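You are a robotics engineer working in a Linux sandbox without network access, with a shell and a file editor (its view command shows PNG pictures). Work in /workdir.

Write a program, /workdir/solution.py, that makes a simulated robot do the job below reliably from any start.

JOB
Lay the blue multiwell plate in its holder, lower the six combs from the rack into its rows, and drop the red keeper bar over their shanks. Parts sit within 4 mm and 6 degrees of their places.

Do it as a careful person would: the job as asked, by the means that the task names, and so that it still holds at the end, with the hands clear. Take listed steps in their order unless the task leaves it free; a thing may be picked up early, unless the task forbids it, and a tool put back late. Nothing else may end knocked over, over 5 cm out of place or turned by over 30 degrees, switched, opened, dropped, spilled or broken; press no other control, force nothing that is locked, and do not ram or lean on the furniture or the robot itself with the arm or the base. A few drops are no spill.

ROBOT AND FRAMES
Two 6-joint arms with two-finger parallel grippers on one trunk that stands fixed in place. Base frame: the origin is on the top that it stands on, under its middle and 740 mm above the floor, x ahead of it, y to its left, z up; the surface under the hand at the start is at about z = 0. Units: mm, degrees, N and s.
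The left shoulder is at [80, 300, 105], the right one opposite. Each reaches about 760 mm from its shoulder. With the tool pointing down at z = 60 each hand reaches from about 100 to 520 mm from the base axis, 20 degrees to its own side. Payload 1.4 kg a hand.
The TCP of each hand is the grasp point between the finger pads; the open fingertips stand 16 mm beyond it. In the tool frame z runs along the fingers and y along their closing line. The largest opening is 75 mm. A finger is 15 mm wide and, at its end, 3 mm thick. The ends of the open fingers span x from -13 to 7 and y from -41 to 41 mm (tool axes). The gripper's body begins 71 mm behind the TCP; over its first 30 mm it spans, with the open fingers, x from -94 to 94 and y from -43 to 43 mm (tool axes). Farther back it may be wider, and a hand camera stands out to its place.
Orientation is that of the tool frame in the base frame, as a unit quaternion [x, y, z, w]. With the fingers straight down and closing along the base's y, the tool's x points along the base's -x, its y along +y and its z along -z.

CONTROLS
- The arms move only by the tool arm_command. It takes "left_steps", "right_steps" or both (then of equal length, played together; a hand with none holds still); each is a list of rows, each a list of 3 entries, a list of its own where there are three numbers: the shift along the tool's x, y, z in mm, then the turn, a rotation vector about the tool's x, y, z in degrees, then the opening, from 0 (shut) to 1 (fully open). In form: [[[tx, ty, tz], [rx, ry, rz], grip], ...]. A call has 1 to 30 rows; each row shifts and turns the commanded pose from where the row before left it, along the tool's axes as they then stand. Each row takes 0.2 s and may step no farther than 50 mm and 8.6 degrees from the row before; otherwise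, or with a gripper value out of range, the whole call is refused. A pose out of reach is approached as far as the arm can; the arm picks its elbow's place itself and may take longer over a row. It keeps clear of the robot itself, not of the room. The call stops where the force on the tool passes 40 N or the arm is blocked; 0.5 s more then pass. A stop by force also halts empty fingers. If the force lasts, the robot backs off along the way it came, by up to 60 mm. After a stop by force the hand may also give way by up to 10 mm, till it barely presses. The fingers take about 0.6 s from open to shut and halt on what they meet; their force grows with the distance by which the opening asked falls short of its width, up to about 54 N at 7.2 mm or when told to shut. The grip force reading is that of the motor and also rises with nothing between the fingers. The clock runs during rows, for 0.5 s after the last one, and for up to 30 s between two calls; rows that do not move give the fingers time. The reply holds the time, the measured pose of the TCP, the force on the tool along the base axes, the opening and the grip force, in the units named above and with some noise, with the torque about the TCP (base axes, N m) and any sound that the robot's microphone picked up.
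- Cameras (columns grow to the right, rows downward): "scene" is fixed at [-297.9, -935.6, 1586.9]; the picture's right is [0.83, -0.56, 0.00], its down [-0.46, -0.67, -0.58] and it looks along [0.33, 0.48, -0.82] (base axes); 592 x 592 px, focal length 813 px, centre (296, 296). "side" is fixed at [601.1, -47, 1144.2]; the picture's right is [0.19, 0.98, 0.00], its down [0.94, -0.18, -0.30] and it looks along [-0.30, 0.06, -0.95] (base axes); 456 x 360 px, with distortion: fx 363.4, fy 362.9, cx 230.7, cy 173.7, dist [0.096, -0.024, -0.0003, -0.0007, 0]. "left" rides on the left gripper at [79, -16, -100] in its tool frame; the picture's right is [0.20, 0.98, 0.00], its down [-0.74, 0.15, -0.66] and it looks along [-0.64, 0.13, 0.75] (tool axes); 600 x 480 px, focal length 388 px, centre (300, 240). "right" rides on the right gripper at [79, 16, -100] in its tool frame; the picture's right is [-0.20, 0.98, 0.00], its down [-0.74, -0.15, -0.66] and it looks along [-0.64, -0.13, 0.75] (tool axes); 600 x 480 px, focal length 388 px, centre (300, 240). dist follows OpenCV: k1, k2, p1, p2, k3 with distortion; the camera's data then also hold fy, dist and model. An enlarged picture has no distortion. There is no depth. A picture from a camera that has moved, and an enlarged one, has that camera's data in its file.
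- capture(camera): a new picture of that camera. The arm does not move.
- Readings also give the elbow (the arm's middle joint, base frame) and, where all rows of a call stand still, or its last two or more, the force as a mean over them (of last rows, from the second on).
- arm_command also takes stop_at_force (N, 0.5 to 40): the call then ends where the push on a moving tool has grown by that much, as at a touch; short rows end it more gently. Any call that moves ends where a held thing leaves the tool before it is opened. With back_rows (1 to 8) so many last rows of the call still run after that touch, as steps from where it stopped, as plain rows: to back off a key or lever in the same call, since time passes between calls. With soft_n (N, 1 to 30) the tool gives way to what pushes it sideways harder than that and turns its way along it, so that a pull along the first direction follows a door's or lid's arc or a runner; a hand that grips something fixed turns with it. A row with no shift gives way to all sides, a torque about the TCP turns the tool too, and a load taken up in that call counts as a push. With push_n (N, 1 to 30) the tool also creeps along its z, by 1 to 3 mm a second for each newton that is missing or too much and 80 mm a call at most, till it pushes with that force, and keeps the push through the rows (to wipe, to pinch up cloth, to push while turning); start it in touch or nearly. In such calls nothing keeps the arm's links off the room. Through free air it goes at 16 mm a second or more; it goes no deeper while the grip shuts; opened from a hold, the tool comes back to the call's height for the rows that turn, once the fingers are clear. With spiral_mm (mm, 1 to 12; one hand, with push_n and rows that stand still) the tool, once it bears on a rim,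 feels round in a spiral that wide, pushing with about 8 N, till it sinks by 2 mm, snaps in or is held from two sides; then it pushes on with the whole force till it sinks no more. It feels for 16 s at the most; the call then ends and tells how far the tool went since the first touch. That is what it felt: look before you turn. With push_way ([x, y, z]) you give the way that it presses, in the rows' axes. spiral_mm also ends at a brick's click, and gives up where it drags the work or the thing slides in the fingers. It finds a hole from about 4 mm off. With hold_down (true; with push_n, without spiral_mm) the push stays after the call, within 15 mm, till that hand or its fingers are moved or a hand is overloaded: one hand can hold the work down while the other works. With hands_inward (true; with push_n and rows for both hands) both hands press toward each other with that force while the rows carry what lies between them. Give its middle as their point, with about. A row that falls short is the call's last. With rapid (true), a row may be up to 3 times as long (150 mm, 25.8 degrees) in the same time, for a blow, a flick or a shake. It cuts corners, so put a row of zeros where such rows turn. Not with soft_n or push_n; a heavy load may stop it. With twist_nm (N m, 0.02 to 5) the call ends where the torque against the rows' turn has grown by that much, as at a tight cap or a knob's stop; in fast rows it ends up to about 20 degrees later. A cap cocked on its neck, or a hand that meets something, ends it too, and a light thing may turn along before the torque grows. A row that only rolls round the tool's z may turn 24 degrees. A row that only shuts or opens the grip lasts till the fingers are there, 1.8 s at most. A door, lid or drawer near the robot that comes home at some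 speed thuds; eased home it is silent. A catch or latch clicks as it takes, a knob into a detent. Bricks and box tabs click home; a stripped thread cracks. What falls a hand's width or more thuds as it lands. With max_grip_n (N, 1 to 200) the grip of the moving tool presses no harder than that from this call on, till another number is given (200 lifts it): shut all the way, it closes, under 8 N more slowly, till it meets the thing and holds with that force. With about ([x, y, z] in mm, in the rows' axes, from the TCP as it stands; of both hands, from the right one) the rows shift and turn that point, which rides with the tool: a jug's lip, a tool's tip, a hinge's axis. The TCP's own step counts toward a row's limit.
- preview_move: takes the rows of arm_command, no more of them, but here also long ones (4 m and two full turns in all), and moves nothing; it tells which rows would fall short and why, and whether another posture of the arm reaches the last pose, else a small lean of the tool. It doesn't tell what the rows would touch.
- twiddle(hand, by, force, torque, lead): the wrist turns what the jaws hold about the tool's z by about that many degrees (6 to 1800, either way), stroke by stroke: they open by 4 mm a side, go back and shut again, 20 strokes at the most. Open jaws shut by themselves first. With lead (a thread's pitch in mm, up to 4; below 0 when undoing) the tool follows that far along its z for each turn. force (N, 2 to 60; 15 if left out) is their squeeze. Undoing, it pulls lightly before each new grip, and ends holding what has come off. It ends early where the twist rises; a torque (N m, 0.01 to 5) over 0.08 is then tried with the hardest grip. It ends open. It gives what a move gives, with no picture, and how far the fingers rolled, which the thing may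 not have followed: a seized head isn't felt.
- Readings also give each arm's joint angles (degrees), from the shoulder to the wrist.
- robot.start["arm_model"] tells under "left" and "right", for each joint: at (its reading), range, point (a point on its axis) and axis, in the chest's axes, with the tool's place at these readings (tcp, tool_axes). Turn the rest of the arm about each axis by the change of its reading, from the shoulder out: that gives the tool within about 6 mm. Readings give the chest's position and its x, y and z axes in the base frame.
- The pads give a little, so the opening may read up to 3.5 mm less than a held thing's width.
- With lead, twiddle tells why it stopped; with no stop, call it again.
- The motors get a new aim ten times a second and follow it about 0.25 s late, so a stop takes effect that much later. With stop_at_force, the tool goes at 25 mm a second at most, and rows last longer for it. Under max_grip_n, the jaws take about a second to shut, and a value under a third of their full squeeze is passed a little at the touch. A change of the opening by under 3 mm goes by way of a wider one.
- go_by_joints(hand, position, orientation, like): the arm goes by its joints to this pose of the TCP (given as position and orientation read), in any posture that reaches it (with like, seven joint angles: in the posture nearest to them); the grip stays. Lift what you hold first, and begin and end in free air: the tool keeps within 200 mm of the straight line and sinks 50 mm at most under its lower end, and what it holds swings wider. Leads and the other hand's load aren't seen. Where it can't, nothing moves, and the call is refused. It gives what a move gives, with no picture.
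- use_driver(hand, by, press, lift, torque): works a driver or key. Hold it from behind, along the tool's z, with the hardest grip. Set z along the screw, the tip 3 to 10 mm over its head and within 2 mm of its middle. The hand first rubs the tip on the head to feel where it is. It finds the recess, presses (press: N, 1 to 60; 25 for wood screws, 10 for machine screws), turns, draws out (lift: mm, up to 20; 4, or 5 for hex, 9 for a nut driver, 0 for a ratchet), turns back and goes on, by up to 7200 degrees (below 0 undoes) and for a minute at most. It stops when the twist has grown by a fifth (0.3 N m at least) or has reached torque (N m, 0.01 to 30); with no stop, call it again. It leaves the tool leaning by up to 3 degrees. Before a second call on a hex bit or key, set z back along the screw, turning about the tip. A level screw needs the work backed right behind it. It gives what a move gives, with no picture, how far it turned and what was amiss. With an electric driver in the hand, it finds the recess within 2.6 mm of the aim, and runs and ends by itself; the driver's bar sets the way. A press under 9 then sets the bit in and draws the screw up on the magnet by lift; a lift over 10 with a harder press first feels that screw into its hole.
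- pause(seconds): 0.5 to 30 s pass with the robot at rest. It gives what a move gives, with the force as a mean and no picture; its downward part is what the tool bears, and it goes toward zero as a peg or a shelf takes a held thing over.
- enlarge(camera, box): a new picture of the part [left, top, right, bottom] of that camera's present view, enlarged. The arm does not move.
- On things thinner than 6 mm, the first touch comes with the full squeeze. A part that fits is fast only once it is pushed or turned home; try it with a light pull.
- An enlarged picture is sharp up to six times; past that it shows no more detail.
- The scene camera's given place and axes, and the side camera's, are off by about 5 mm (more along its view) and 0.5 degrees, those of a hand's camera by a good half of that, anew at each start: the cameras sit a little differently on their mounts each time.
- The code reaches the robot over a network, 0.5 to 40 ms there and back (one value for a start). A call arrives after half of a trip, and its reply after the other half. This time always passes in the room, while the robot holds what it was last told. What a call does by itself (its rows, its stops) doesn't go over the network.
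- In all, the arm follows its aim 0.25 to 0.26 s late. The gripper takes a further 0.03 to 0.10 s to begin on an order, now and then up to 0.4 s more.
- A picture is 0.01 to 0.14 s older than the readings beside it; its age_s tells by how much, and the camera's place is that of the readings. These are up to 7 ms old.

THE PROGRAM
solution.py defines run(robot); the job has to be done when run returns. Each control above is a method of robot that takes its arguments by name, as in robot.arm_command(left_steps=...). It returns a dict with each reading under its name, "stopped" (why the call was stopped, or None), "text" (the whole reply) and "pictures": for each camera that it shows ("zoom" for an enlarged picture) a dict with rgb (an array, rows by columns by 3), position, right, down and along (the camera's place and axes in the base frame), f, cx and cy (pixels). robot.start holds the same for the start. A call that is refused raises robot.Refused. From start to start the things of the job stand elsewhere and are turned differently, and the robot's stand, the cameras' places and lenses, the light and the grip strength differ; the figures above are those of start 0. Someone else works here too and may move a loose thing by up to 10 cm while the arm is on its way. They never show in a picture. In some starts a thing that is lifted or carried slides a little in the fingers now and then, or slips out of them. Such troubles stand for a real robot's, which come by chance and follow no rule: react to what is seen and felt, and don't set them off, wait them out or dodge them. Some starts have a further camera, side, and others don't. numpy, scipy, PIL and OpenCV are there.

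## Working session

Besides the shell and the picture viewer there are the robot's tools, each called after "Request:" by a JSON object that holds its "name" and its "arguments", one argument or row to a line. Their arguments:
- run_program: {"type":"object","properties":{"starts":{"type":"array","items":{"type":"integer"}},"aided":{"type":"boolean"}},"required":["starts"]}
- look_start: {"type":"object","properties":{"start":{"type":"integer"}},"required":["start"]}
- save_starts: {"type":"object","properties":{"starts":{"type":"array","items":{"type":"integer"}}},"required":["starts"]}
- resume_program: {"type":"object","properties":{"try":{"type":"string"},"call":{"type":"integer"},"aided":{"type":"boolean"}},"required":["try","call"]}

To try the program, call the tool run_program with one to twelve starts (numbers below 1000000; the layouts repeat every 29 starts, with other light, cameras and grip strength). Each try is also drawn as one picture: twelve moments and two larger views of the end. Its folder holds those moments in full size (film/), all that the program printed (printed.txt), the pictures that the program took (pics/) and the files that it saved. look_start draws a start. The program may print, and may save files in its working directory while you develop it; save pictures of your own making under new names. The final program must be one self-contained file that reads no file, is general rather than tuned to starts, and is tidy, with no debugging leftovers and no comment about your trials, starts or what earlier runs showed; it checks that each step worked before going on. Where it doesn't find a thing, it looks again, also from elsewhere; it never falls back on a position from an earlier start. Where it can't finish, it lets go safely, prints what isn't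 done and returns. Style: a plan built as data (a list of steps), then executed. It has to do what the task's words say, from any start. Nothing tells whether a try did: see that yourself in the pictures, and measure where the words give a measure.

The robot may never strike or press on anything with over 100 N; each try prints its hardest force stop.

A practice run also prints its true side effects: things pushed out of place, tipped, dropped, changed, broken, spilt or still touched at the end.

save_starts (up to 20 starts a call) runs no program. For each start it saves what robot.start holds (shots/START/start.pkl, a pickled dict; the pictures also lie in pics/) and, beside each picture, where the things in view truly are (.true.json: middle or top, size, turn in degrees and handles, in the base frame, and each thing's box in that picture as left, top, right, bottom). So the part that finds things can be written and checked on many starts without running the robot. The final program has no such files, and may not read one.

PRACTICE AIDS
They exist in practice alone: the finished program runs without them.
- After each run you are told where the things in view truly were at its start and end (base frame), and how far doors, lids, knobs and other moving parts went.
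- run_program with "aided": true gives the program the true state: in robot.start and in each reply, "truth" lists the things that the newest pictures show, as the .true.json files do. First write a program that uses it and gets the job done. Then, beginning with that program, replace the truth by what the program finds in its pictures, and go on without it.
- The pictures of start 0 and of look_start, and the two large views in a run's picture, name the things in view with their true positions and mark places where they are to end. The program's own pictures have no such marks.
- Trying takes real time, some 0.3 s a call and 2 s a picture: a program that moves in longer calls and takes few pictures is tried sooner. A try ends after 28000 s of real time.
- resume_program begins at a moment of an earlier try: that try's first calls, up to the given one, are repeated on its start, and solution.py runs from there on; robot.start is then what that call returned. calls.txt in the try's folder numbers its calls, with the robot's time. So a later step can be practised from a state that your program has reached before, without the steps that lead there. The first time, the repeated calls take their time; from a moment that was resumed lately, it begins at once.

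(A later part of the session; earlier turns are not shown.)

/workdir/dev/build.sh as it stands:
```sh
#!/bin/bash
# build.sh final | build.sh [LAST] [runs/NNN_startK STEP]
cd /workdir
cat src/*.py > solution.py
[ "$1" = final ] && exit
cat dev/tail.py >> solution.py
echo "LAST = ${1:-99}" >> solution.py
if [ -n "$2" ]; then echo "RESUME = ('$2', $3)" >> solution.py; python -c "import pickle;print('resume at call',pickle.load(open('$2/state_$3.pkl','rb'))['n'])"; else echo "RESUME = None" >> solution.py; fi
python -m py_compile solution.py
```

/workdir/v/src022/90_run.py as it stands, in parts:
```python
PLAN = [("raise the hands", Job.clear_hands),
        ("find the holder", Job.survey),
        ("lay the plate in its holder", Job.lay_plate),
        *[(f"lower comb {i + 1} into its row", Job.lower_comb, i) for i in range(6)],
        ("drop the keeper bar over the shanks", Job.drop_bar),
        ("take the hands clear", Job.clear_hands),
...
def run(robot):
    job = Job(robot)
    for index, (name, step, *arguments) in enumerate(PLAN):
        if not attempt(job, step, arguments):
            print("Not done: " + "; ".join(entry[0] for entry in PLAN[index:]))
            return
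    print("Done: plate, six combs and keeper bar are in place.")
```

```bash
cd /workdir && python - <<'E'
p='src/90_run.py'
s=open(p).read()
if not s.startswith('\n# ---'):
    s="\n# ---------------------------------------------------------------- the plan\n\n"+s
s=s.replace("for index, (name, step, *arguments) in enumerate(PLAN):","for index, (_, step, *arguments) in enumerate(PLAN):")
open(p,'w').write(s)
E
dev/build.sh final; python -m py_compile solution.py; awk 'length>120' solution.py; python -m pyflakes solution.py 2>&1 | head; python -m pycodestyle --max-line-length=120 solution.py 2>&1 | head; sed -n 1,420p solution.py
```

```text
python3.13: No module named pyflakes
python3.13: No module named pycodestyle
"""Lay the multiwell plate in its holder, lower the six combs into its rows, and drop the keeper bar over them.

Things are found by fitting the outlines of their shapes to the edges in the pictures. The arms' readings are only
roughly true, so a held part is lined up with its place by sight: by its own hand's camera, by the other hand's and
by the scene camera. The steps are listed in PLAN at the end; each checks its result, and is tried again if it fails.
"""
from itertools import product

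import cv2
import numpy as np
from numpy.lib.stride_tricks import sliding_window_view
from scipy.linalg import block_diag
from scipy.sparse.csgraph import dijkstra
from scipy.spatial import ConvexHull, cKDTree
from scipy.spatial.transform import Rotation

inv = np.linalg.inv
norm = np.linalg.norm


# ---------------------------------------------------------------- poses (4 x 4, mm and degrees)

def pose(p=(0, 0, 0), rotvec=(0, 0, 0)):
    T = np.eye(4)
    T[:3, :3] = cv2.Rodrigues(np.radians(np.array(rotvec, float)))[0]
    T[:3, 3] = p
    return T


def level(x, y, z, yaw=0.0):
    return pose((x, y, z), (0, 0, yaw))


def shifted(T, x=0.0, y=0.0, z=0.0):
    return pose((x, y, z)) @ T


def tool_pose(p, heading, lean):
    """Fingers down, their tips swung out by `lean` toward the compass direction `heading`."""
    return level(*p, heading) @ pose(rotvec=(0, 180 - lean, 0))


def apply(T, points):
    return np.asarray(points, float) @ T[:3, :3].T + T[:3, 3]


def turn_of(T):
    return np.degrees(cv2.Rodrigues(T[:3, :3])[0].ravel())


def yaw_of(T):
    return np.degrees(np.arctan2(T[1, 0], T[0, 0]))


def wrap(angle):
    return (angle + 180) % 360 - 180


def between(A, B):
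    """Shift and turn (six numbers, common axes) that take pose A to pose B."""
    return np.r_[B[:3, 3] - A[:3, 3], turn_of(B @ inv(A))]


def moved(T, step):
    """Pose T shifted by step[:3] and turned about its own origin by step[3:], in common axes."""
    out = pose(rotvec=step[3:]) @ T
    out[:3, 3] = T[:3, 3] + step[:3]
    return out


def levelled(T, z):
    return level(T[0, 3], T[1, 3], z, yaw_of(T))


def facing(T, heading):
    """Every part looks the same after half a turn: the one of its two poses whose yaw is nearer the heading."""
    return T if abs(wrap(yaw_of(T) - heading)) <= 90 else T @ level(0, 0, 0, 180)


# ---------------------------------------------------------------- outlines of solids

DARK, BLUE, WELL, RED, BRIGHT, CREAM, ANY = range(7)


class Solid:
    """A convex body. It hides what lies behind it; with a look, its outline is also sought in pictures.

    A capped body has another one lying on its top face; at the `joined` values along `axis` it goes on unbroken.
    """

    def __init__(self, corners, look=None, capped=False, joined=(), axis=2, spacing=5.0):
        hull = ConvexHull(np.array(corners, float))
        self.corners = hull.points[hull.vertices]
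        self.centre = self.corners.mean(0)
        self.radius = norm(self.corners - self.centre, axis=1).max()
        self.planes = np.unique(hull.equations.round(5), axis=0)
        self.look, self.capped, self.spacing = look, capped, spacing
        rows = []
        for i, neighbours in enumerate(hull.neighbors if look is not None else []):
            for k, j in enumerate(neighbours):
                n1, n2 = hull.equations[[i, j], :3]
                a, b = hull.points[np.delete(hull.simplices[i], k)]
                if j > i and n1 @ n2 < 0.9999 and not (a[axis] == b[axis] and a[axis] in joined):
                    rows += [np.r_[p, d, n1, n2] for p, d in dots_along(a, b, spacing)]
        self.edges = np.array(rows).reshape(-1, 4, 3)

    def outline(self, eye):
        p, d, n1, n2 = self.edges.transpose(1, 0, 2)
        grazing = 0.12 * norm(eye - p, axis=1) * self.capped
        front = [(((eye - p) * n).sum(1) > grazing) & ~(self.capped & (n[:, 2] > 0.99)) for n in (n1, n2)]
        keep = front[0] != front[1]
        n = np.where(front[0][:, None], n1, n2)[keep]
        inward = np.cross(n, d[keep])
        inward *= np.sign(((self.centre - p[keep]) * inward).sum(1))[:, None]
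        return p[keep], d[keep], inward


class Rim:
    """A flat closed line on a face; seen from outside, the look lies on its left."""

    def __init__(self, corners, look, normal=(0, 0, 1), spacing=5.0):
        corners = np.array(corners, float)
        rows = [np.r_[p, d] for a, b in zip(corners, np.roll(corners, -1, 0)) for p, d in dots_along(a, b, spacing)]
        self.p, self.d = np.array(rows).reshape(-1, 2, 3).transpose(1, 0, 2)
        self.look, self.normal = look, np.array(normal, float)

    def outline(self, eye):
        ray = eye - self.p
        keep = ray @ self.normal > 0.2 * norm(ray, axis=1)
        return self.p[keep], self.d[keep], np.cross(self.normal, self.d[keep])


def dots_along(a, b, spacing):
    count = max(1, round(norm(b - a) / spacing))
    return [(a + (b - a) * (i + 0.5) / count, (b - a) / norm(b - a)) for i in range(count)]


def box(x0, x1, y0, y1, z0, z1):
    return [(x, y, z) for x in (x0, x1) for y in (y0, y1) for z in (z0, z1)]


def circle(x, y, z, radius, count=16):
    a = (np.arange(count) + 0.5) * 2 * np.pi / count
    return [(x + radius * c, y + radius * s, z) for c, s in zip(np.cos(a), np.sin(a))]


def rod(a, b, radius):
    ball = [p for z in (-0.6, 0.6) for p in circle(0, 0, z * radius, 0.9 * radius, 8)]
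    return np.vstack([np.add(end, ball) for end in (a, b)])


def hole(centre, radius, look, normal=(0, 0, 1), count=10):
    """A round opening or spot in a face that has the given look."""
    across = np.cross(normal, (1, 0, 0))
    ring = np.array(circle(0, 0, 0, radius / np.cos(np.pi / count), count))[::-1]
    return Rim(np.array(centre) + ring[:, :1] * (1, 0, 0) + ring[:, 1:2] * across, look, normal, spacing=99)


def placed(solids, T):
    return [Solid(apply(T, s.corners), s.look, s.capped, spacing=s.spacing) for s in solids]


def distance(points, solids):
    """How far the nearest point is from the solids, at least."""
    return min((points @ s.planes[:, :3].T + s.planes[:, 3]).max(1).min() for s in solids)


def hidden(points, eye, solids):
    """Which points the solids hide from the eye (all in the solids' frame)."""
    out = np.zeros(len(points), bool)
    ray = points - eye
    length = norm(ray, axis=1)
    ray = ray / length[:, None]
    for solid in solids:
        if not isinstance(solid, Solid):
            continue
        along = ray @ (solid.centre - eye)
        near = np.flatnonzero(~out & (norm(solid.centre - eye) ** 2 - along ** 2 < solid.radius ** 2))
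        slope = ray[near] @ solid.planes[:, :3].T
        height = solid.planes[:, :3] @ eye + solid.planes[:, 3] + 0.15
        reach = -height / np.where(np.abs(slope) < 1e-9, 1e-9, slope)
        enter = np.where(slope < 0, reach, 0).max(1)
        leave = np.where(slope >= 0, reach, 1e9).min(1)
        out[near] = (enter < leave) & (enter < length[near])
    return out


# ---------------------------------------------------------------- the parts

WELL_PITCH, ROW_PITCH, RACK_PITCH = 28.3, 30.25, 42.0
RIM_Z, REST_Z, RAIL_Z, RACK_FLOOR_Z, RACK_TOP_Z = 17.3, 35.0, 76.0, 8.0, 46.0
SIX, SEVEN = np.arange(-2.5, 3), np.arange(-3, 4)


def slab(half_x, half_y, z0, z1, radius):
    return [(x + np.sign(x) * (half_x - radius), y + np.sign(y) * (half_y - radius), z)
            for x, y, _ in circle(0, 0, 0, radius) for z in (z0, z1)]


def plate_shape():
    """Origin in the middle of the underside, x along the rows."""
    wells = [hole((WELL_PITCH * i, ROW_PITCH * j, RIM_Z), 8.15, WELL, count=8) for i in SEVEN for j in SIX]
    notch = [(u * x, y, z) for u in (-1, 1) for x, y in ((101, 0), (115, 14.5)) for z in (0, 3)]
    half = np.array([p for p in slab(115, 101.15, 0, 3, 14) if p[1] > 0] + notch)
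    sheet = [Solid(half * (1, v, 1), BLUE, joined=(0,), axis=1, spacing=3.5) for v in (-1, 1)]
    return sheet + [Solid(box(-93, 93, -84, 84, 3, 16))] + wells


def holder_shape():
    """Origin midway between the rails' tops, x along the rails."""
    shape = [Solid(box(-113.35, 113.35, -127.2, 127.2, -73.15, -71.75), BRIGHT, spacing=10)]
    section = ((0, 0), (12.15, 0), (12.15, 4.6), (8, 11), (0, 11))
    for v in (-1, 1):
        shape.append(Solid(box(-113.8, 113.8, 103.25 * v, 127.6 * v, -7.4, 0), ANY, spacing=10))
        for u in (-1, 1):
            side = [(u * x, v * (127.6 - w), z) for x in (65, 113.8) for w, z in section]
            end = [(u * (113.8 - w), v * y, z) for y in (102.8, 115.45) for w, z in section]
            post = circle(84.4 * u, 115.9 * v, -71.75, 6.5) + circle(84.4 * u, 115.9 * v, -7.4, 6.5)
            shape += [Solid(side, DARK, spacing=4), Solid(end, DARK, spacing=4),
                      Solid(post, ANY, joined=(-7.4,), spacing=10)]
    return shape


def comb_shape():
    """Origin on the shank's axis, level with the pipette tips; x along the comb."""
    shape = [Solid(box(-98.75, 98.75, -11.8, 11.8, 93, 104.6), DARK, capped=True),
             Solid(box(-98.75, 98.75, -11.8, 11.8, 104.6, 107.9), ANY, spacing=8),
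             Solid(box(-44.2, 44.2, -10.7, 10.7, 107.9, 113.6), CREAM, spacing=4),
             Solid(circle(0, 0, 114, 7.9) + circle(0, 0, 141, 7.9) + circle(0, 0, 146, 4.7), ANY, spacing=3),
             Rim(circle(0, 0, 146, 4.7, 10), ANY)]
    shape += [Rim(circle(x, 0, 108.4, 3.5, 8), ANY) for x in (-87.9, -64, 64, 87.9)]
    for x in WELL_PITCH * SEVEN:
        shape += [hole((x, 12.2 * v, 98.3), 2.3, DARK, (0, v, 0), 6) for v in (-1, 1)]
        shape += [Solid(circle(x, 0, 0, 1.5, 12) + circle(x, 0, 2.5, 4.1, 12) + circle(x, 0, 14, 4.1, 12), ANY,
                        joined=(0, 2.5, 14), spacing=6),
                  Solid(circle(x, 0, 27, 6.8, 12) + circle(x, 0, 85, 6.8, 12), ANY, joined=(27, 85), spacing=15)]
    return shape


def rack_shape():
    """Origin in the middle of the foot, x along the rows."""
    return [Solid(slab(106, 126, 38, RACK_TOP_Z, 8), BRIGHT, spacing=8), Solid(box(-106, 106, -126, 126, 0, 38))]


def bar_shape():
    """Origin in the middle of the underside, x along the bar."""
    holes = [hole((x, 0, 14), 8.7, ANY, count=14) for x in ROW_PITCH * SIX]
    return [Solid(box(-93, 93, -16, 16, 0, 14), RED, spacing=4)] + holes


def finger_shape(gap):
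    """Both fingers in the tool frame."""
    shape = []
    for v in (-1, 1):
        tip, pad, root = ([(x, v * (gap / 2 + y), z) for x, y in ((front, 0), (back, 0), (front, thick), (back, thin))]
                          for z, front, back, thick, thin in ((14.6, 5.6, -5.8, 2.8, 2.8), (-11.4, 5.7, -26.3, 7.3, 5),
                                                              (-51.4, 7.4, -47.7, 22.4, 12)))
        shape += [Solid(tip + pad, DARK, joined=(-11.4,), spacing=2),
                  Solid(pad + root, DARK, joined=(-11.4, -51.4), spacing=3)]
    return shape


# ---------------------------------------------------------------- pictures

class Body:
    """Something with a shape and an estimated pose; shifted by one of its `pitches`, it looks much the same."""

    def __init__(self, name, shape, T=None, pitches=()):
        self.name, self.shape, self.T, self.pitches = name, shape, T, pitches

    def at(self, T):
        return Body(self.name, self.shape, T, self.pitches)


class View:
    """A picture and its camera's pose. `screens` are corner sets of robot parts, `bodies` may hide one another."""

    def __init__(self, picture, T=None, screens=(), bodies=()):
        self.picture, self.T = picture, camera_pose(picture) if T is None else T
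        self.f, self.centre = picture["f"], np.array([picture["cx"], picture["cy"]]) - 0.5
        self.rgb = np.asarray(picture["rgb"])
        self.size = np.array(self.rgb.shape[1::-1])
        self.bodies, self.unclear = list(bodies), None
        self.free = np.pad(np.ones(self.size[::-1] - 6, np.uint8), 3)
        for corners in screens:
            if self.depth(corners).min() > 10:
                hull = cv2.convexHull(self.project(corners).round().astype(np.int32))
                cv2.fillConvexPoly(self.free, hull, 0)
                cv2.polylines(self.free, [hull], True, 0, 7)
        self.slopes = {}

    def depth(self, points):
        return (np.asarray(points, float) - self.T[:3, 3]) @ self.T[:3, 2]

    def project(self, points):
        q = (np.asarray(points, float) - self.T[:3, 3]) @ self.T[:3, :3]
        return q[..., :2] / np.maximum(q[..., 2:], 1.0) * self.f + self.centre

    def channel(self, look):
        r, g, b = self.rgb.astype(np.float32).transpose(2, 0, 1)
        grey = (r + g + b) / 3
        light = np.log(grey + 20)
        return {DARK: -light, BRIGHT: 2 * np.log(r + 20), ANY: 3 * light, BLUE: 4 * (b - g) / (grey + 40),
                WELL: 8 * (b - r) / (grey + 40) + light, CREAM: 5 * (g - b) / (grey + 40),
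                RED: np.clip(2 * (r - g) / (r + 20), -0.2, 0.8)}[look]

    def gradient(self, look, blur):
        """The size of a step in this look along the columns and along the rows."""
        if (look, blur) not in self.slopes:
            soft = cv2.GaussianBlur(self.channel(look), (0, 0), blur)
            self.slopes[look, blur] = np.dstack(np.gradient(soft)[::-1]) * np.float32(2.5 * np.hypot(blur, 0.8))
        return self.slopes[look, blur]

    def dots(self, shape, T, others=()):
        """The shape's unhidden outline: points, tangents and inward sides in its own frame, and their looks."""
        eye = apply(inv(T), self.T[:3, 3])
        parts = [(*s.outline(eye), s.look) for s in shape if s.look not in (None, self.unclear)]
        p, d, inward = (np.vstack([part[k] for part in parts]) for k in range(3))
        look = np.concatenate([[part[3]] * len(part[0]) for part in parts]).astype(int)
        keep = np.flatnonzero(~hidden(p, eye, shape))
        for other in others:
            back = inv(other.T)
            keep = keep[~hidden(apply(back @ T, p[keep]), apply(back, self.T[:3, 3]), other.shape)]
        return p[keep], d[keep], inward[keep], look[keep]

    def normals(self, T, p, d, inward):
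        """Pixels of the dots and their inward unit normals in the picture."""
        pixels, ahead, inside = self.project(apply(T, [p, p + 0.5 * d, p + 0.5 * inward]))
        n = (ahead - pixels)[:, ::-1] * (1, -1) / (norm(ahead - pixels, axis=1, keepdims=True) + 1e-9)
        return pixels, n * np.where(((inside - pixels) * n).sum(1) < 0, -1, 1)[:, None]

    def match(self, body, reach):
        """For each visible dot of the body, the likeliest edge within `reach` pixels across it."""
        p, d, inward, look = self.dots(body.shape, body.T, [b for b in self.bodies if b.name != body.name])
        pixels, n = self.normals(body.T, p, d, inward)
        column, row = np.clip(pixels.round().astype(int), 0, self.size - 1).T
        seen = (self.free[row, column] > 0) & (self.depth(apply(body.T, p)) > 20)
        p, pixels, n, look = p[seen], pixels[seen], n[seen], look[seen]
        blur = 1.0 if reach < 7 else 2.0
        offsets = np.arange(-np.ceil(2 * reach / blur) - 1, np.ceil(2 * reach / blur) + 2) * blur / 2
        value = np.zeros((len(p), len(offsets)))
        for k in np.unique(look):
            normal = n[look == k, None]
            line = pixels[look == k, None] + offsets[:, None] * normal
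            for aside in (-1.5, 0, 1.5):
                at = (line + aside * normal[..., ::-1] * (1, -1)).astype(np.float32)
                value[look == k] += edge_strength(cv2.remap(self.gradient(k, blur), at, None, 1), normal, k) / 3
        before, at, after = value[:, :-2], value[:, 1:-1], value[:, 2:]
        peak = np.where((at > before) & (at >= after), at, 0)
        best = (peak * np.exp(-0.7 * (offsets[1:-1] / reach) ** 2)).argmax(1)
        before, at, after, peak = (a[np.arange(len(p)), best] for a in (before, at, after, peak))
        fine = np.clip(0.5 * (before - after) / np.minimum(before - 2 * at + after, -1e-6), -0.5, 0.5)
        return p, pixels + (offsets[1:-1][best] + fine * blur / 2)[:, None] * n, n, np.where(peak > 0.12, peak, 0)

    def edge_maps(self, looks, stride):
        """Per look and edge direction: how much more than the clutter round it such an edge shows in each cell."""
        cells = tuple(-(-self.size // stride))
        free = self.free[::stride, ::stride]
        maps = np.zeros((ANY + 1, DIRECTIONS, *cells[::-1]), np.float32)
        for k in looks:
            for i, angle in enumerate(np.arange(DIRECTIONS) * 2 * np.pi / DIRECTIONS):
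                value = edge_strength(self.gradient(k, 1.0), np.float32([np.cos(angle), np.sin(angle)]), k) * self.free
                value = cv2.dilate(cv2.blur(value, (3, 3)), np.ones((stride + 1,) * 2))[::stride, ::stride]
                value = cv2.GaussianBlur(value, (0, 0), 0.6)
                maps[k, i] = (value - cv2.blur(value, (9, 9))) * free
        return maps


DIRECTIONS = 16


def camera_pose(picture):
    T = pose(picture["position"])
    T[:3, :3] = Rotation.from_matrix(np.array([picture[k] for k in ("right", "down", "along")], float).T).as_matrix()
    return T


def edge_strength(gradient, n, look):
    """How well (0 to 1) the gradient fits an edge that has its look on the side of n."""
    across = gradient[..., 0] * n[..., 0] + gradient[..., 1] * n[..., 1]
    aslant = np.abs(gradient[..., 0] * n[..., 1] - gradient[..., 1] * n[..., 0])
    value = np.maximum((np.abs(across) if look in (CREAM, ANY) else across) - aslant, 0)
    return value / (value + 0.3)


# ---------------------------------------------------------------- fitting shapes to pictures

WIDE, COARSE, FINE = (18, 12, 12, 8, 5, 3, 2, 2), (12, 8, 5, 3, 2, 2), (5, 3, 2, 2)
APART = (12, 12, 12, 6, 6, 4)  # poses nearer than this count as one find


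class Fit:
    """How many dots of a body's outline were in view, and how many of them lie on edges."""

    def __init__(self, seen, hits):
        self.seen, self.hits, self.share = seen, int(hits), hits / max(seen, 1)
        self.merit = self.hits * self.share


def pooled(fits):
    return Fit(sum(f.seen for f in fits), sum(f.hits for f in fits))


def adjust(sights, slack, reaches=FINE, anchors={}):
    """Pull outlines onto edges for all (view, body) sights together, and tell how well each then fits.

    Only the views and bodies in `slack` move; it gives their spread about the anchor pose, as six deviations or as
    a covariance.
    """
    place = {item: slice(6 * i, 6 * i + 6) for i, item in enumerate(slack)}
    anchors = {item: anchors.get(item, item.T) for item in slack}
    stiffness = block_diag(*[inv(s if np.ndim(s) == 2 else np.diag(np.square(s))) for s in slack.values()])
    for reach in reaches:
        matches = [view.match(body, reach) for view, body in sights]
        for _ in range(4):
            H, fits = stiffness.copy(), []
            pull = stiffness @ np.concatenate([between(item.T, anchors[item]) for item in slack])
            for (view, body), (p, edge, n, strength) in zip(sights, matches):
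                world = apply(body.T, p)
                q = (world - view.T[:3, 3]) @ view.T[:3, :3]
```

```bash
cd /workdir && sed -n 420,690p solution.py; tail -50 solution.py
```

```text
                q = (world - view.T[:3, 3]) @ view.T[:3, :3]
                slope = np.c_[n, -(n * q[:, :2]).sum(1) / q[:, 2]] * view.f / q[:, 2:] @ view.T[:3, :3].T
                J = np.zeros((len(p), len(H)))
                for item, sign in ((body, 1), (view, -1)):
                    if item in place:
                        J[:, place[item]] = sign * np.c_[slope, np.radians(np.cross(world - item.T[:3, 3], slope))]
                miss = ((edge - view.project(world)) * n).sum(1)
                weight = strength / (1 + (miss / (0.4 * reach)) ** 2) ** 2
                H += J.T @ (J * weight[:, None])
                pull += J.T @ (weight * miss)
                fits.append(Fit(len(p), ((strength > 0.2) & (np.abs(miss) < 1.2)).sum()))
            step = np.linalg.solve(H, pull)
            for item in slack:
                item.T = moved(item.T, step[place[item]])
    return fits


def seek(view, body, span, effort=800):
    """Search the view for the body within `span` (six half widths) of its pose; gives the best pose and its fit.

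    Poses are tried at random, each with every small shift in the picture; the best are varied and at last fitted.
    """
    others = [b for b in view.bodies if b.name != body.name]
    random, outlines = np.random.default_rng(0), {}

    def outline(T):
        key = tuple((between(body.T, T)[[0, 1, 5]] / (100, 100, 15)).round())
        if key not in outlines:
            dots = view.dots(body.shape, T, others)
            outlines[key] = [a[::1 + len(a) // 300] for a in dots]
        return outlines[key]

    def within(T):
        return (np.abs(between(body.T, T)[:2]) < span[:2] + 10).all()

    def best_shift(T, windows, stride, reach):
        p, d, inward, look = outline(T)
        pixels, n = view.normals(T, p, d, inward)
        cell = (pixels / stride).round().astype(int) + reach
        seen = ((cell >= 0) & (cell < windows.shape[3:1:-1])).all(1)
        way = (np.arctan2(n[:, 1], n[:, 0]) * DIRECTIONS / (2 * np.pi)).round().astype(int) % DIRECTIONS
        scores = windows[look[seen], way[seen], cell[seen, 1], cell[seen, 0]].sum(0)
        row, column = np.unravel_index(scores.argmax(), scores.shape)
        middle = pixels[seen].mean(0) if seen.any() else view.centre
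        shift = stride * (np.array([column, row]) - reach)
        a, b = (np.r_[pixel - view.centre, view.f] for pixel in (middle, middle + shift))
        swing = pose(rotvec=np.degrees(np.cross(a, b) / (norm(a) * norm(b))))
        return scores.max(), view.T @ swing @ inv(view.T) @ T

    def fitted(T):
        trial = body.at(T)
        fit, = adjust([(view, trial)], {trial: (15, 15, 15, 3, 3, 3)}, COARSE)
        return facing(trial.T, yaw_of(body.T)), fit

    span, leads = np.array(span, float), [body.T]
    looks = {s.look for s in body.shape} - {None}
    size = 110 * view.f / norm(body.T[:3, 3] - view.T[:3, 3])
    for stride, reach, spread, count, keep in (
            (int(np.clip(size / 25, 3, 8)), 10, span, effort, 12),
            (int(np.clip(size / 50, 2, 4)), 5, np.minimum(span, (20, 20, 10, 3, 3, 4)), 25, 4)):
        maps = np.pad(view.edge_maps(looks, stride), [(0, 0)] * 2 + [(2 * reach, 2 * reach)] * 2)
        windows = sliding_window_view(maps, (2 * reach + 1,) * 2, (2, 3))
        tried = [best_shift(moved(T, spread * random.uniform(-1, 1, 6) * (i > 0)), windows, stride, reach)
                 for T in leads for i in range(count)]
        leads = [body.T]
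        for _, T in sorted(tried, key=lambda t: -t[0]):
            if len(leads) <= keep and within(T) and all(np.abs(between(T, U) / APART).max() > 1 for U in leads[1:]):
                leads.append(T)
    best, rivals = (body.T, Fit(0, 0)), [t for t in map(fitted, leads) if within(t[0])]
    while any(fit.merit > 1.03 * best[1].merit and fit.share > best[1].share for _, fit in rivals):
        best = max((t for t in rivals if t[1].share > best[1].share), key=lambda t: t[1].merit)
        rivals = [fitted(best[0] @ pose(way * np.array(pitch))) for pitch in body.pitches for way in (-1, 1)]
    return best


# ---------------------------------------------------------------- arms

JOINTS = [0, 1, 3, 4, 5, 6]
GIVE = np.degrees(1 / np.array([80, 80, 80, 40, 10, 10]))  # of the motors, degrees per N m
FLEX = np.degrees(1 / np.array([200, 200, 200, 100, 50, 50]))  # behind the motors, unseen by the readings
READING_ERROR = np.array([1.0, 1.0, 1.5, 2.0, 2.0, 2.0, 5.0, 5.0])  # of the six joints, and of the foot's x and y
FULL_GAP = 75.0


class Trouble(Exception):
    """A step did not go as planned."""


class Arm:
    """One arm. Poses are true tool poses: the readings are corrected by what the hand's camera has shown."""

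    def __init__(self, robot, side):
        self.robot, self.side = robot, side
        model, chest = robot.start["arm_model"][side], np.array(robot.start["chest position"], float)
        self.home, self.limits, self.points, self.axes = (
            np.array(model[key], float)[JOINTS] for key in ("at", "range", "point", "axis"))
        self.points += chest
        self.axes /= norm(self.axes, axis=1, keepdims=True)
        self.home_tool = pose(model["tcp"] + chest)
        self.home_tool[:3, :3] = Rotation.from_matrix(np.transpose(model["tool_axes"])).as_matrix()
        self.error, self.trim, self.weight, self.opening = np.zeros(8), np.zeros(6), 0.0, FULL_GAP
        self.q, self.load = self.home, None
        self.note(robot.start)
        self.aim, self.command = self.q, self.chain(self.q)[0]
        self.mount = self.given_mount = inv(self.command) @ camera_pose(robot.start["pictures"][side])

    def note(self, reply):
        T = pose(reply[self.side + "_position"])
        T[:3, :3] = Rotation.from_quat(reply[self.side + "_orientation"]).as_matrix()
        self.q = self.solve(T, np.array(reply[self.side + "_joint angles"])[JOINTS])[0]
        self.gap = reply[self.side + "_finger_gap"]

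    def chain(self, q):
        """The tool's pose at these joint angles, its change per degree of each, and the joints' places."""
        T, points, axes = np.eye(4), [], []
        for point, axis, angle in zip(self.points, self.axes, q - self.home):
            points.append(apply(T, point))
            axes.append(T[:3, :3] @ axis)
            T = T @ pose(point, axis * angle) @ pose(-point)
        T = T @ self.home_tool
        return T, np.c_[np.radians(np.cross(axes, T[:3, 3] - points)), axes].T, np.array(points)

    def solve(self, T, q):
        """Joint angles near q for the pose, and the least room that they leave to a joint's limit."""
        scale = np.array([1, 1, 1, 3.5, 3.5, 3.5])
        for _ in range(40):
            at, J, _ = self.chain(q)
            miss, J = between(at, T) * scale, J * scale[:, None]
            if norm(miss) < 0.02:
                return q, min((q - self.limits[:, 0]).min(), (self.limits[:, 1] - q).min())
            step = np.linalg.solve(J.T @ J + 0.01 * np.eye(6), J.T @ miss)
            q = q + step * min(1, 20 / np.abs(step).max())
        return q, -90.0

    def torques(self, q):
        return -self.weight * np.degrees(self.chain(q)[1][2]) / 1000

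    def true(self, q=None):
        q = self.q if q is None else q
        return shifted(self.chain(q + self.error[:6] + FLEX * self.torques(q))[0], *self.error[6:])

    def joints_for(self, T, near=None):
        """The joint readings at which the tool truly has this pose, and their room to the limits."""
        if near is None:
            bearing, heading = yaw_of(self.outward(*T[:2, 3])), np.degrees(np.arctan2(-T[0, 1], T[1, 1]))
            near = np.array([-bearing, 0, 90, 60, 90, wrap(bearing - heading)])
        q, room = self.solve(shifted(T, *-self.error[6:]), near)
        q = q - self.error[:6] - FLEX * self.torques(q)
        return q, min(room, (q - self.limits[:, 0]).min(), (self.limits[:, 1] - q).min())

    def room(self, *poses):
        """The least room to a joint's limit at these poses, in degrees; below zero one is out of reach."""
        return min(self.joints_for(T)[1] for T in poses)

    def outward(self, x, y):
        """The level pose at this place on the bench whose x points away from the arm's foot."""
        return level(x, y, 0, np.degrees(np.arctan2(y - self.points[0, 1], x - self.points[0, 0])))

    def eased(self, T):
        """The pose, tipped away from the arm's foot as far as it takes to bring it within reach."""
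        tip = np.r_[0, 0, 0, -self.outward(*T[:2, 3])[:3, 1]]
        return max((moved(T, angle * tip) for angle in range(0, 48, 3)), key=lambda U: min(self.room(U), 3))

    def error_slopes(self, point):
        """How a frame that rides with the tool at this point moves with each of the reading errors."""
        T, J, _ = self.chain(self.q + self.error[:6])
        J[:3] += np.cross(np.radians(J[3:].T), point - T[:3, 3]).T
        return np.c_[J, np.eye(6, 2)]

    def camera_slack(self):
        J = self.error_slopes((self.true() @ self.mount)[:3, 3]) * READING_ERROR
        return J @ J.T

    def learn(self, view):
        """Take the fitted pose of the hand's camera as true, by the least change to the reading errors."""
        tool = view.T @ inv(self.mount)
        for _ in range(3):
            J = self.error_slopes(tool[:3, 3]) * READING_ERROR
            self.error += READING_ERROR * (np.linalg.pinv(J) @ between(self.true(), tool))

    def hand(self, gap):
        """Corner sets that cover the hand, in the tool frame."""
        half = max(gap / 2 + 24.5, 48)
        body = [np.array(box(-50, 0, -half, half, -75, -56)), np.array(box(-40, 25, -45, 45, -130, -80))]
        return [s.corners for s in finger_shape(gap)] + body + [rod((30, 0, -115), self.mount[:3, 3], 20)]

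    def screens(self):
        """Corner sets that cover the hand and the arm."""
        T, joints = self.true(), self.chain(self.q + self.error[:6])[2]
        return [apply(T, c) for c in self.hand(self.gap)] + [rod(a, b, 45) for a, b in zip(joints, joints[1:])]

    def move(self, *stops, speed=30.0, opening=None, fine=False):
        """Go through the stops on straight lines, at `speed` mm a row; a fine move keeps the trim."""
        q, path = self.aim, []
        for a, b in zip((self.true(q),) + stops, stops):
            step = between(a, b)
            count = int(max(norm(step[:3]) / speed, norm(step[3:]) / min(7.0, speed / 4))) + 1
            for i in range(count):
                q, room = self.joints_for(moved(a, step * (i + 1) / count), q)
                if room < -2:
                    raise Trouble(f"the {self.side} hand can't reach a pose on its way")
                path.append(q)
        self.follow(path, opening, fine)

    def swing(self, T, opening=None):
        """Go to the pose through free air, all joints turning evenly."""
        q, room = self.joints_for(T)
        if room < -2:
            raise Trouble(f"the {self.side} hand can't reach its pose")
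        step = between(self.true(self.aim), T)
        count = int(max(norm(step[:3]) / 30, norm(step[3:]) / 7, np.abs(q - self.aim).max() / 6)) + 1
        self.follow(np.linspace(self.aim, q, count + 1)[1:], opening)

    def follow(self, path, opening=None, fine=False):
        self.opening = self.opening if opening is None else opening
        commands = []
        for q in path:
            self.trim = self.trim * (1.0 if fine else 0.7)
            commands.append(self.chain(q - GIVE * self.torques(q) + self.trim)[0])
        self.aim = q
        self.send(commands + commands[-1:])

    def send(self, commands, **options):
        rows = []
        for T in commands:
            step = between(self.command, T)
            count = int(max(norm(step[:3]) / 49, norm(step[3:]) / 8.5)) + 1
            for _ in range(count):
                back = self.command[:3, :3].T / count
                rows.append([(back @ step[:3]).tolist(), (back @ step[3:]).tolist(), self.opening / FULL_GAP])
                self.command = moved(self.command, step / count)
        for first in range(0, len(rows), 30):
            reply = self.robot.arm_command(**{self.side + "_steps": rows[first:first + 30]}, **options)
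            self.note(reply)
            if reply["stopped"] or "out of reach" in reply["text"]:
                self.aim, self.command, self.trim = self.q, self.chain(self.q)[0], np.zeros(6)
            if reply["stopped"]:
                raise Trouble(f"the {self.side} arm was stopped: {reply['stopped']}")

    def miss(self, points=((0, 0, 0),)):
        """How far these points of the tool frame lie from where they are aimed: sideways at most, and upward."""
        off = apply(self.true(), points) - apply(self.true(self.aim), points)
        return norm(off[:, :2], axis=1).max(), off[:, 2].mean()

    def settle(self, T, points=((0, 0, 0),), sideways=1.2, upward=2.0, speed=15.0, tries=6):
        """Go to the pose and trim the command until the points have come to rest close to their aim."""
        for _ in range(tries):
            self.move(T, speed=speed, fine=True)
            aside, above = self.miss(points)
            if aside < sideways and abs(above) < upward:
                return
            self.trim = np.clip(self.trim + 0.7 * (self.aim - self.q), -2.5, 2.5)

    def yield_to_load(self):
        """Aim where the tool has come to rest, so that it doesn't spring aside when it lets go."""
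        self.follow([self.q], fine=True)

    def grip(self, opening):
        self.opening = opening
        self.send([self.command] * 4)


# ---------------------------------------------------------------- the job

# How far a body may be from where it is thought to be: x, y, z and the turns about them, in its own axes.
ON_TABLE = (100, 100, 0.7, 0.2, 0.2, 30)
IN_RACK = (100, 100, 0.7, 3, 0.3, 30)
IN_SLOT = (2, 3, 0.7, 3, 0.3, 1)
IN_HOLDER = (0.6, 0.6, 0.2, 0.1, 0.1, 0.3)
NEAR = (3, 3, 3, 1, 1, 1)
STILL = (1, 1, 1, 0.05, 0.05, 0.05)
    def look_over(self):
        """See, from both sides, that the later steps have left every part in its place."""
        views = [self.watch(arm)[0] for arm in (self.left, self.right)]
        slack = {**{view: NEAR for view in views}, **{part: IN_HOLDER for part in self.placed}}
        fits = adjust([(view, body) for body in self.placed + [self.holder] for view in views], slack)
        for part, *pair in zip(self.placed, fits[::2], fits[1::2]):
            if not found(pooled(pair), 0.36):
                raise Trouble(f"the {part.name} isn't seen in its place")


# ---------------------------------------------------------------- the plan

PLAN = [("raise the hands", Job.clear_hands),
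        ("find the holder", Job.survey),
        ("lay the plate in its holder", Job.lay_plate),
        *[(f"lower comb {i + 1} into its row", Job.lower_comb, i) for i in range(6)],
        ("drop the keeper bar over the shanks", Job.drop_bar),
        ("take the hands clear", Job.clear_hands),
        ("see that all is in place", Job.look_over)]
ATTEMPTS = 6


def works(action, job, *arguments):
    try:
        action(job, *arguments)
    except (Trouble, job.robot.Refused, ValueError, cv2.error) as trouble:
        print(f"Trouble: {trouble}")
        return False
    return True


def attempt(job, step, arguments):
    """Run a step until it has worked; False if it never does, with the hands empty and clear."""
    for count in range(ATTEMPTS):
        job.retrying = count > 0
        if works(step, job, *arguments):
            return True
        for _ in range(3):
            if works(Job.recover, job, count % 2 == 1):
                break
    return False


def run(robot):
    job = Job(robot)
    for index, (_, step, *arguments) in enumerate(PLAN):
        if not attempt(job, step, arguments):
            print("Not done: " + "; ".join(entry[0] for entry in PLAN[index:]))
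            return
    print("Done: plate, six combs and keeper bar are in place.")
```

```bash
cd /workdir && mkdir -p v/src026 && cp src/*.py v/src026/ && cp solution.py v/solution026.py && md5sum solution.py
```

```text
a7e84b89d90adb66b8e99f84db4ab337  solution.py
```

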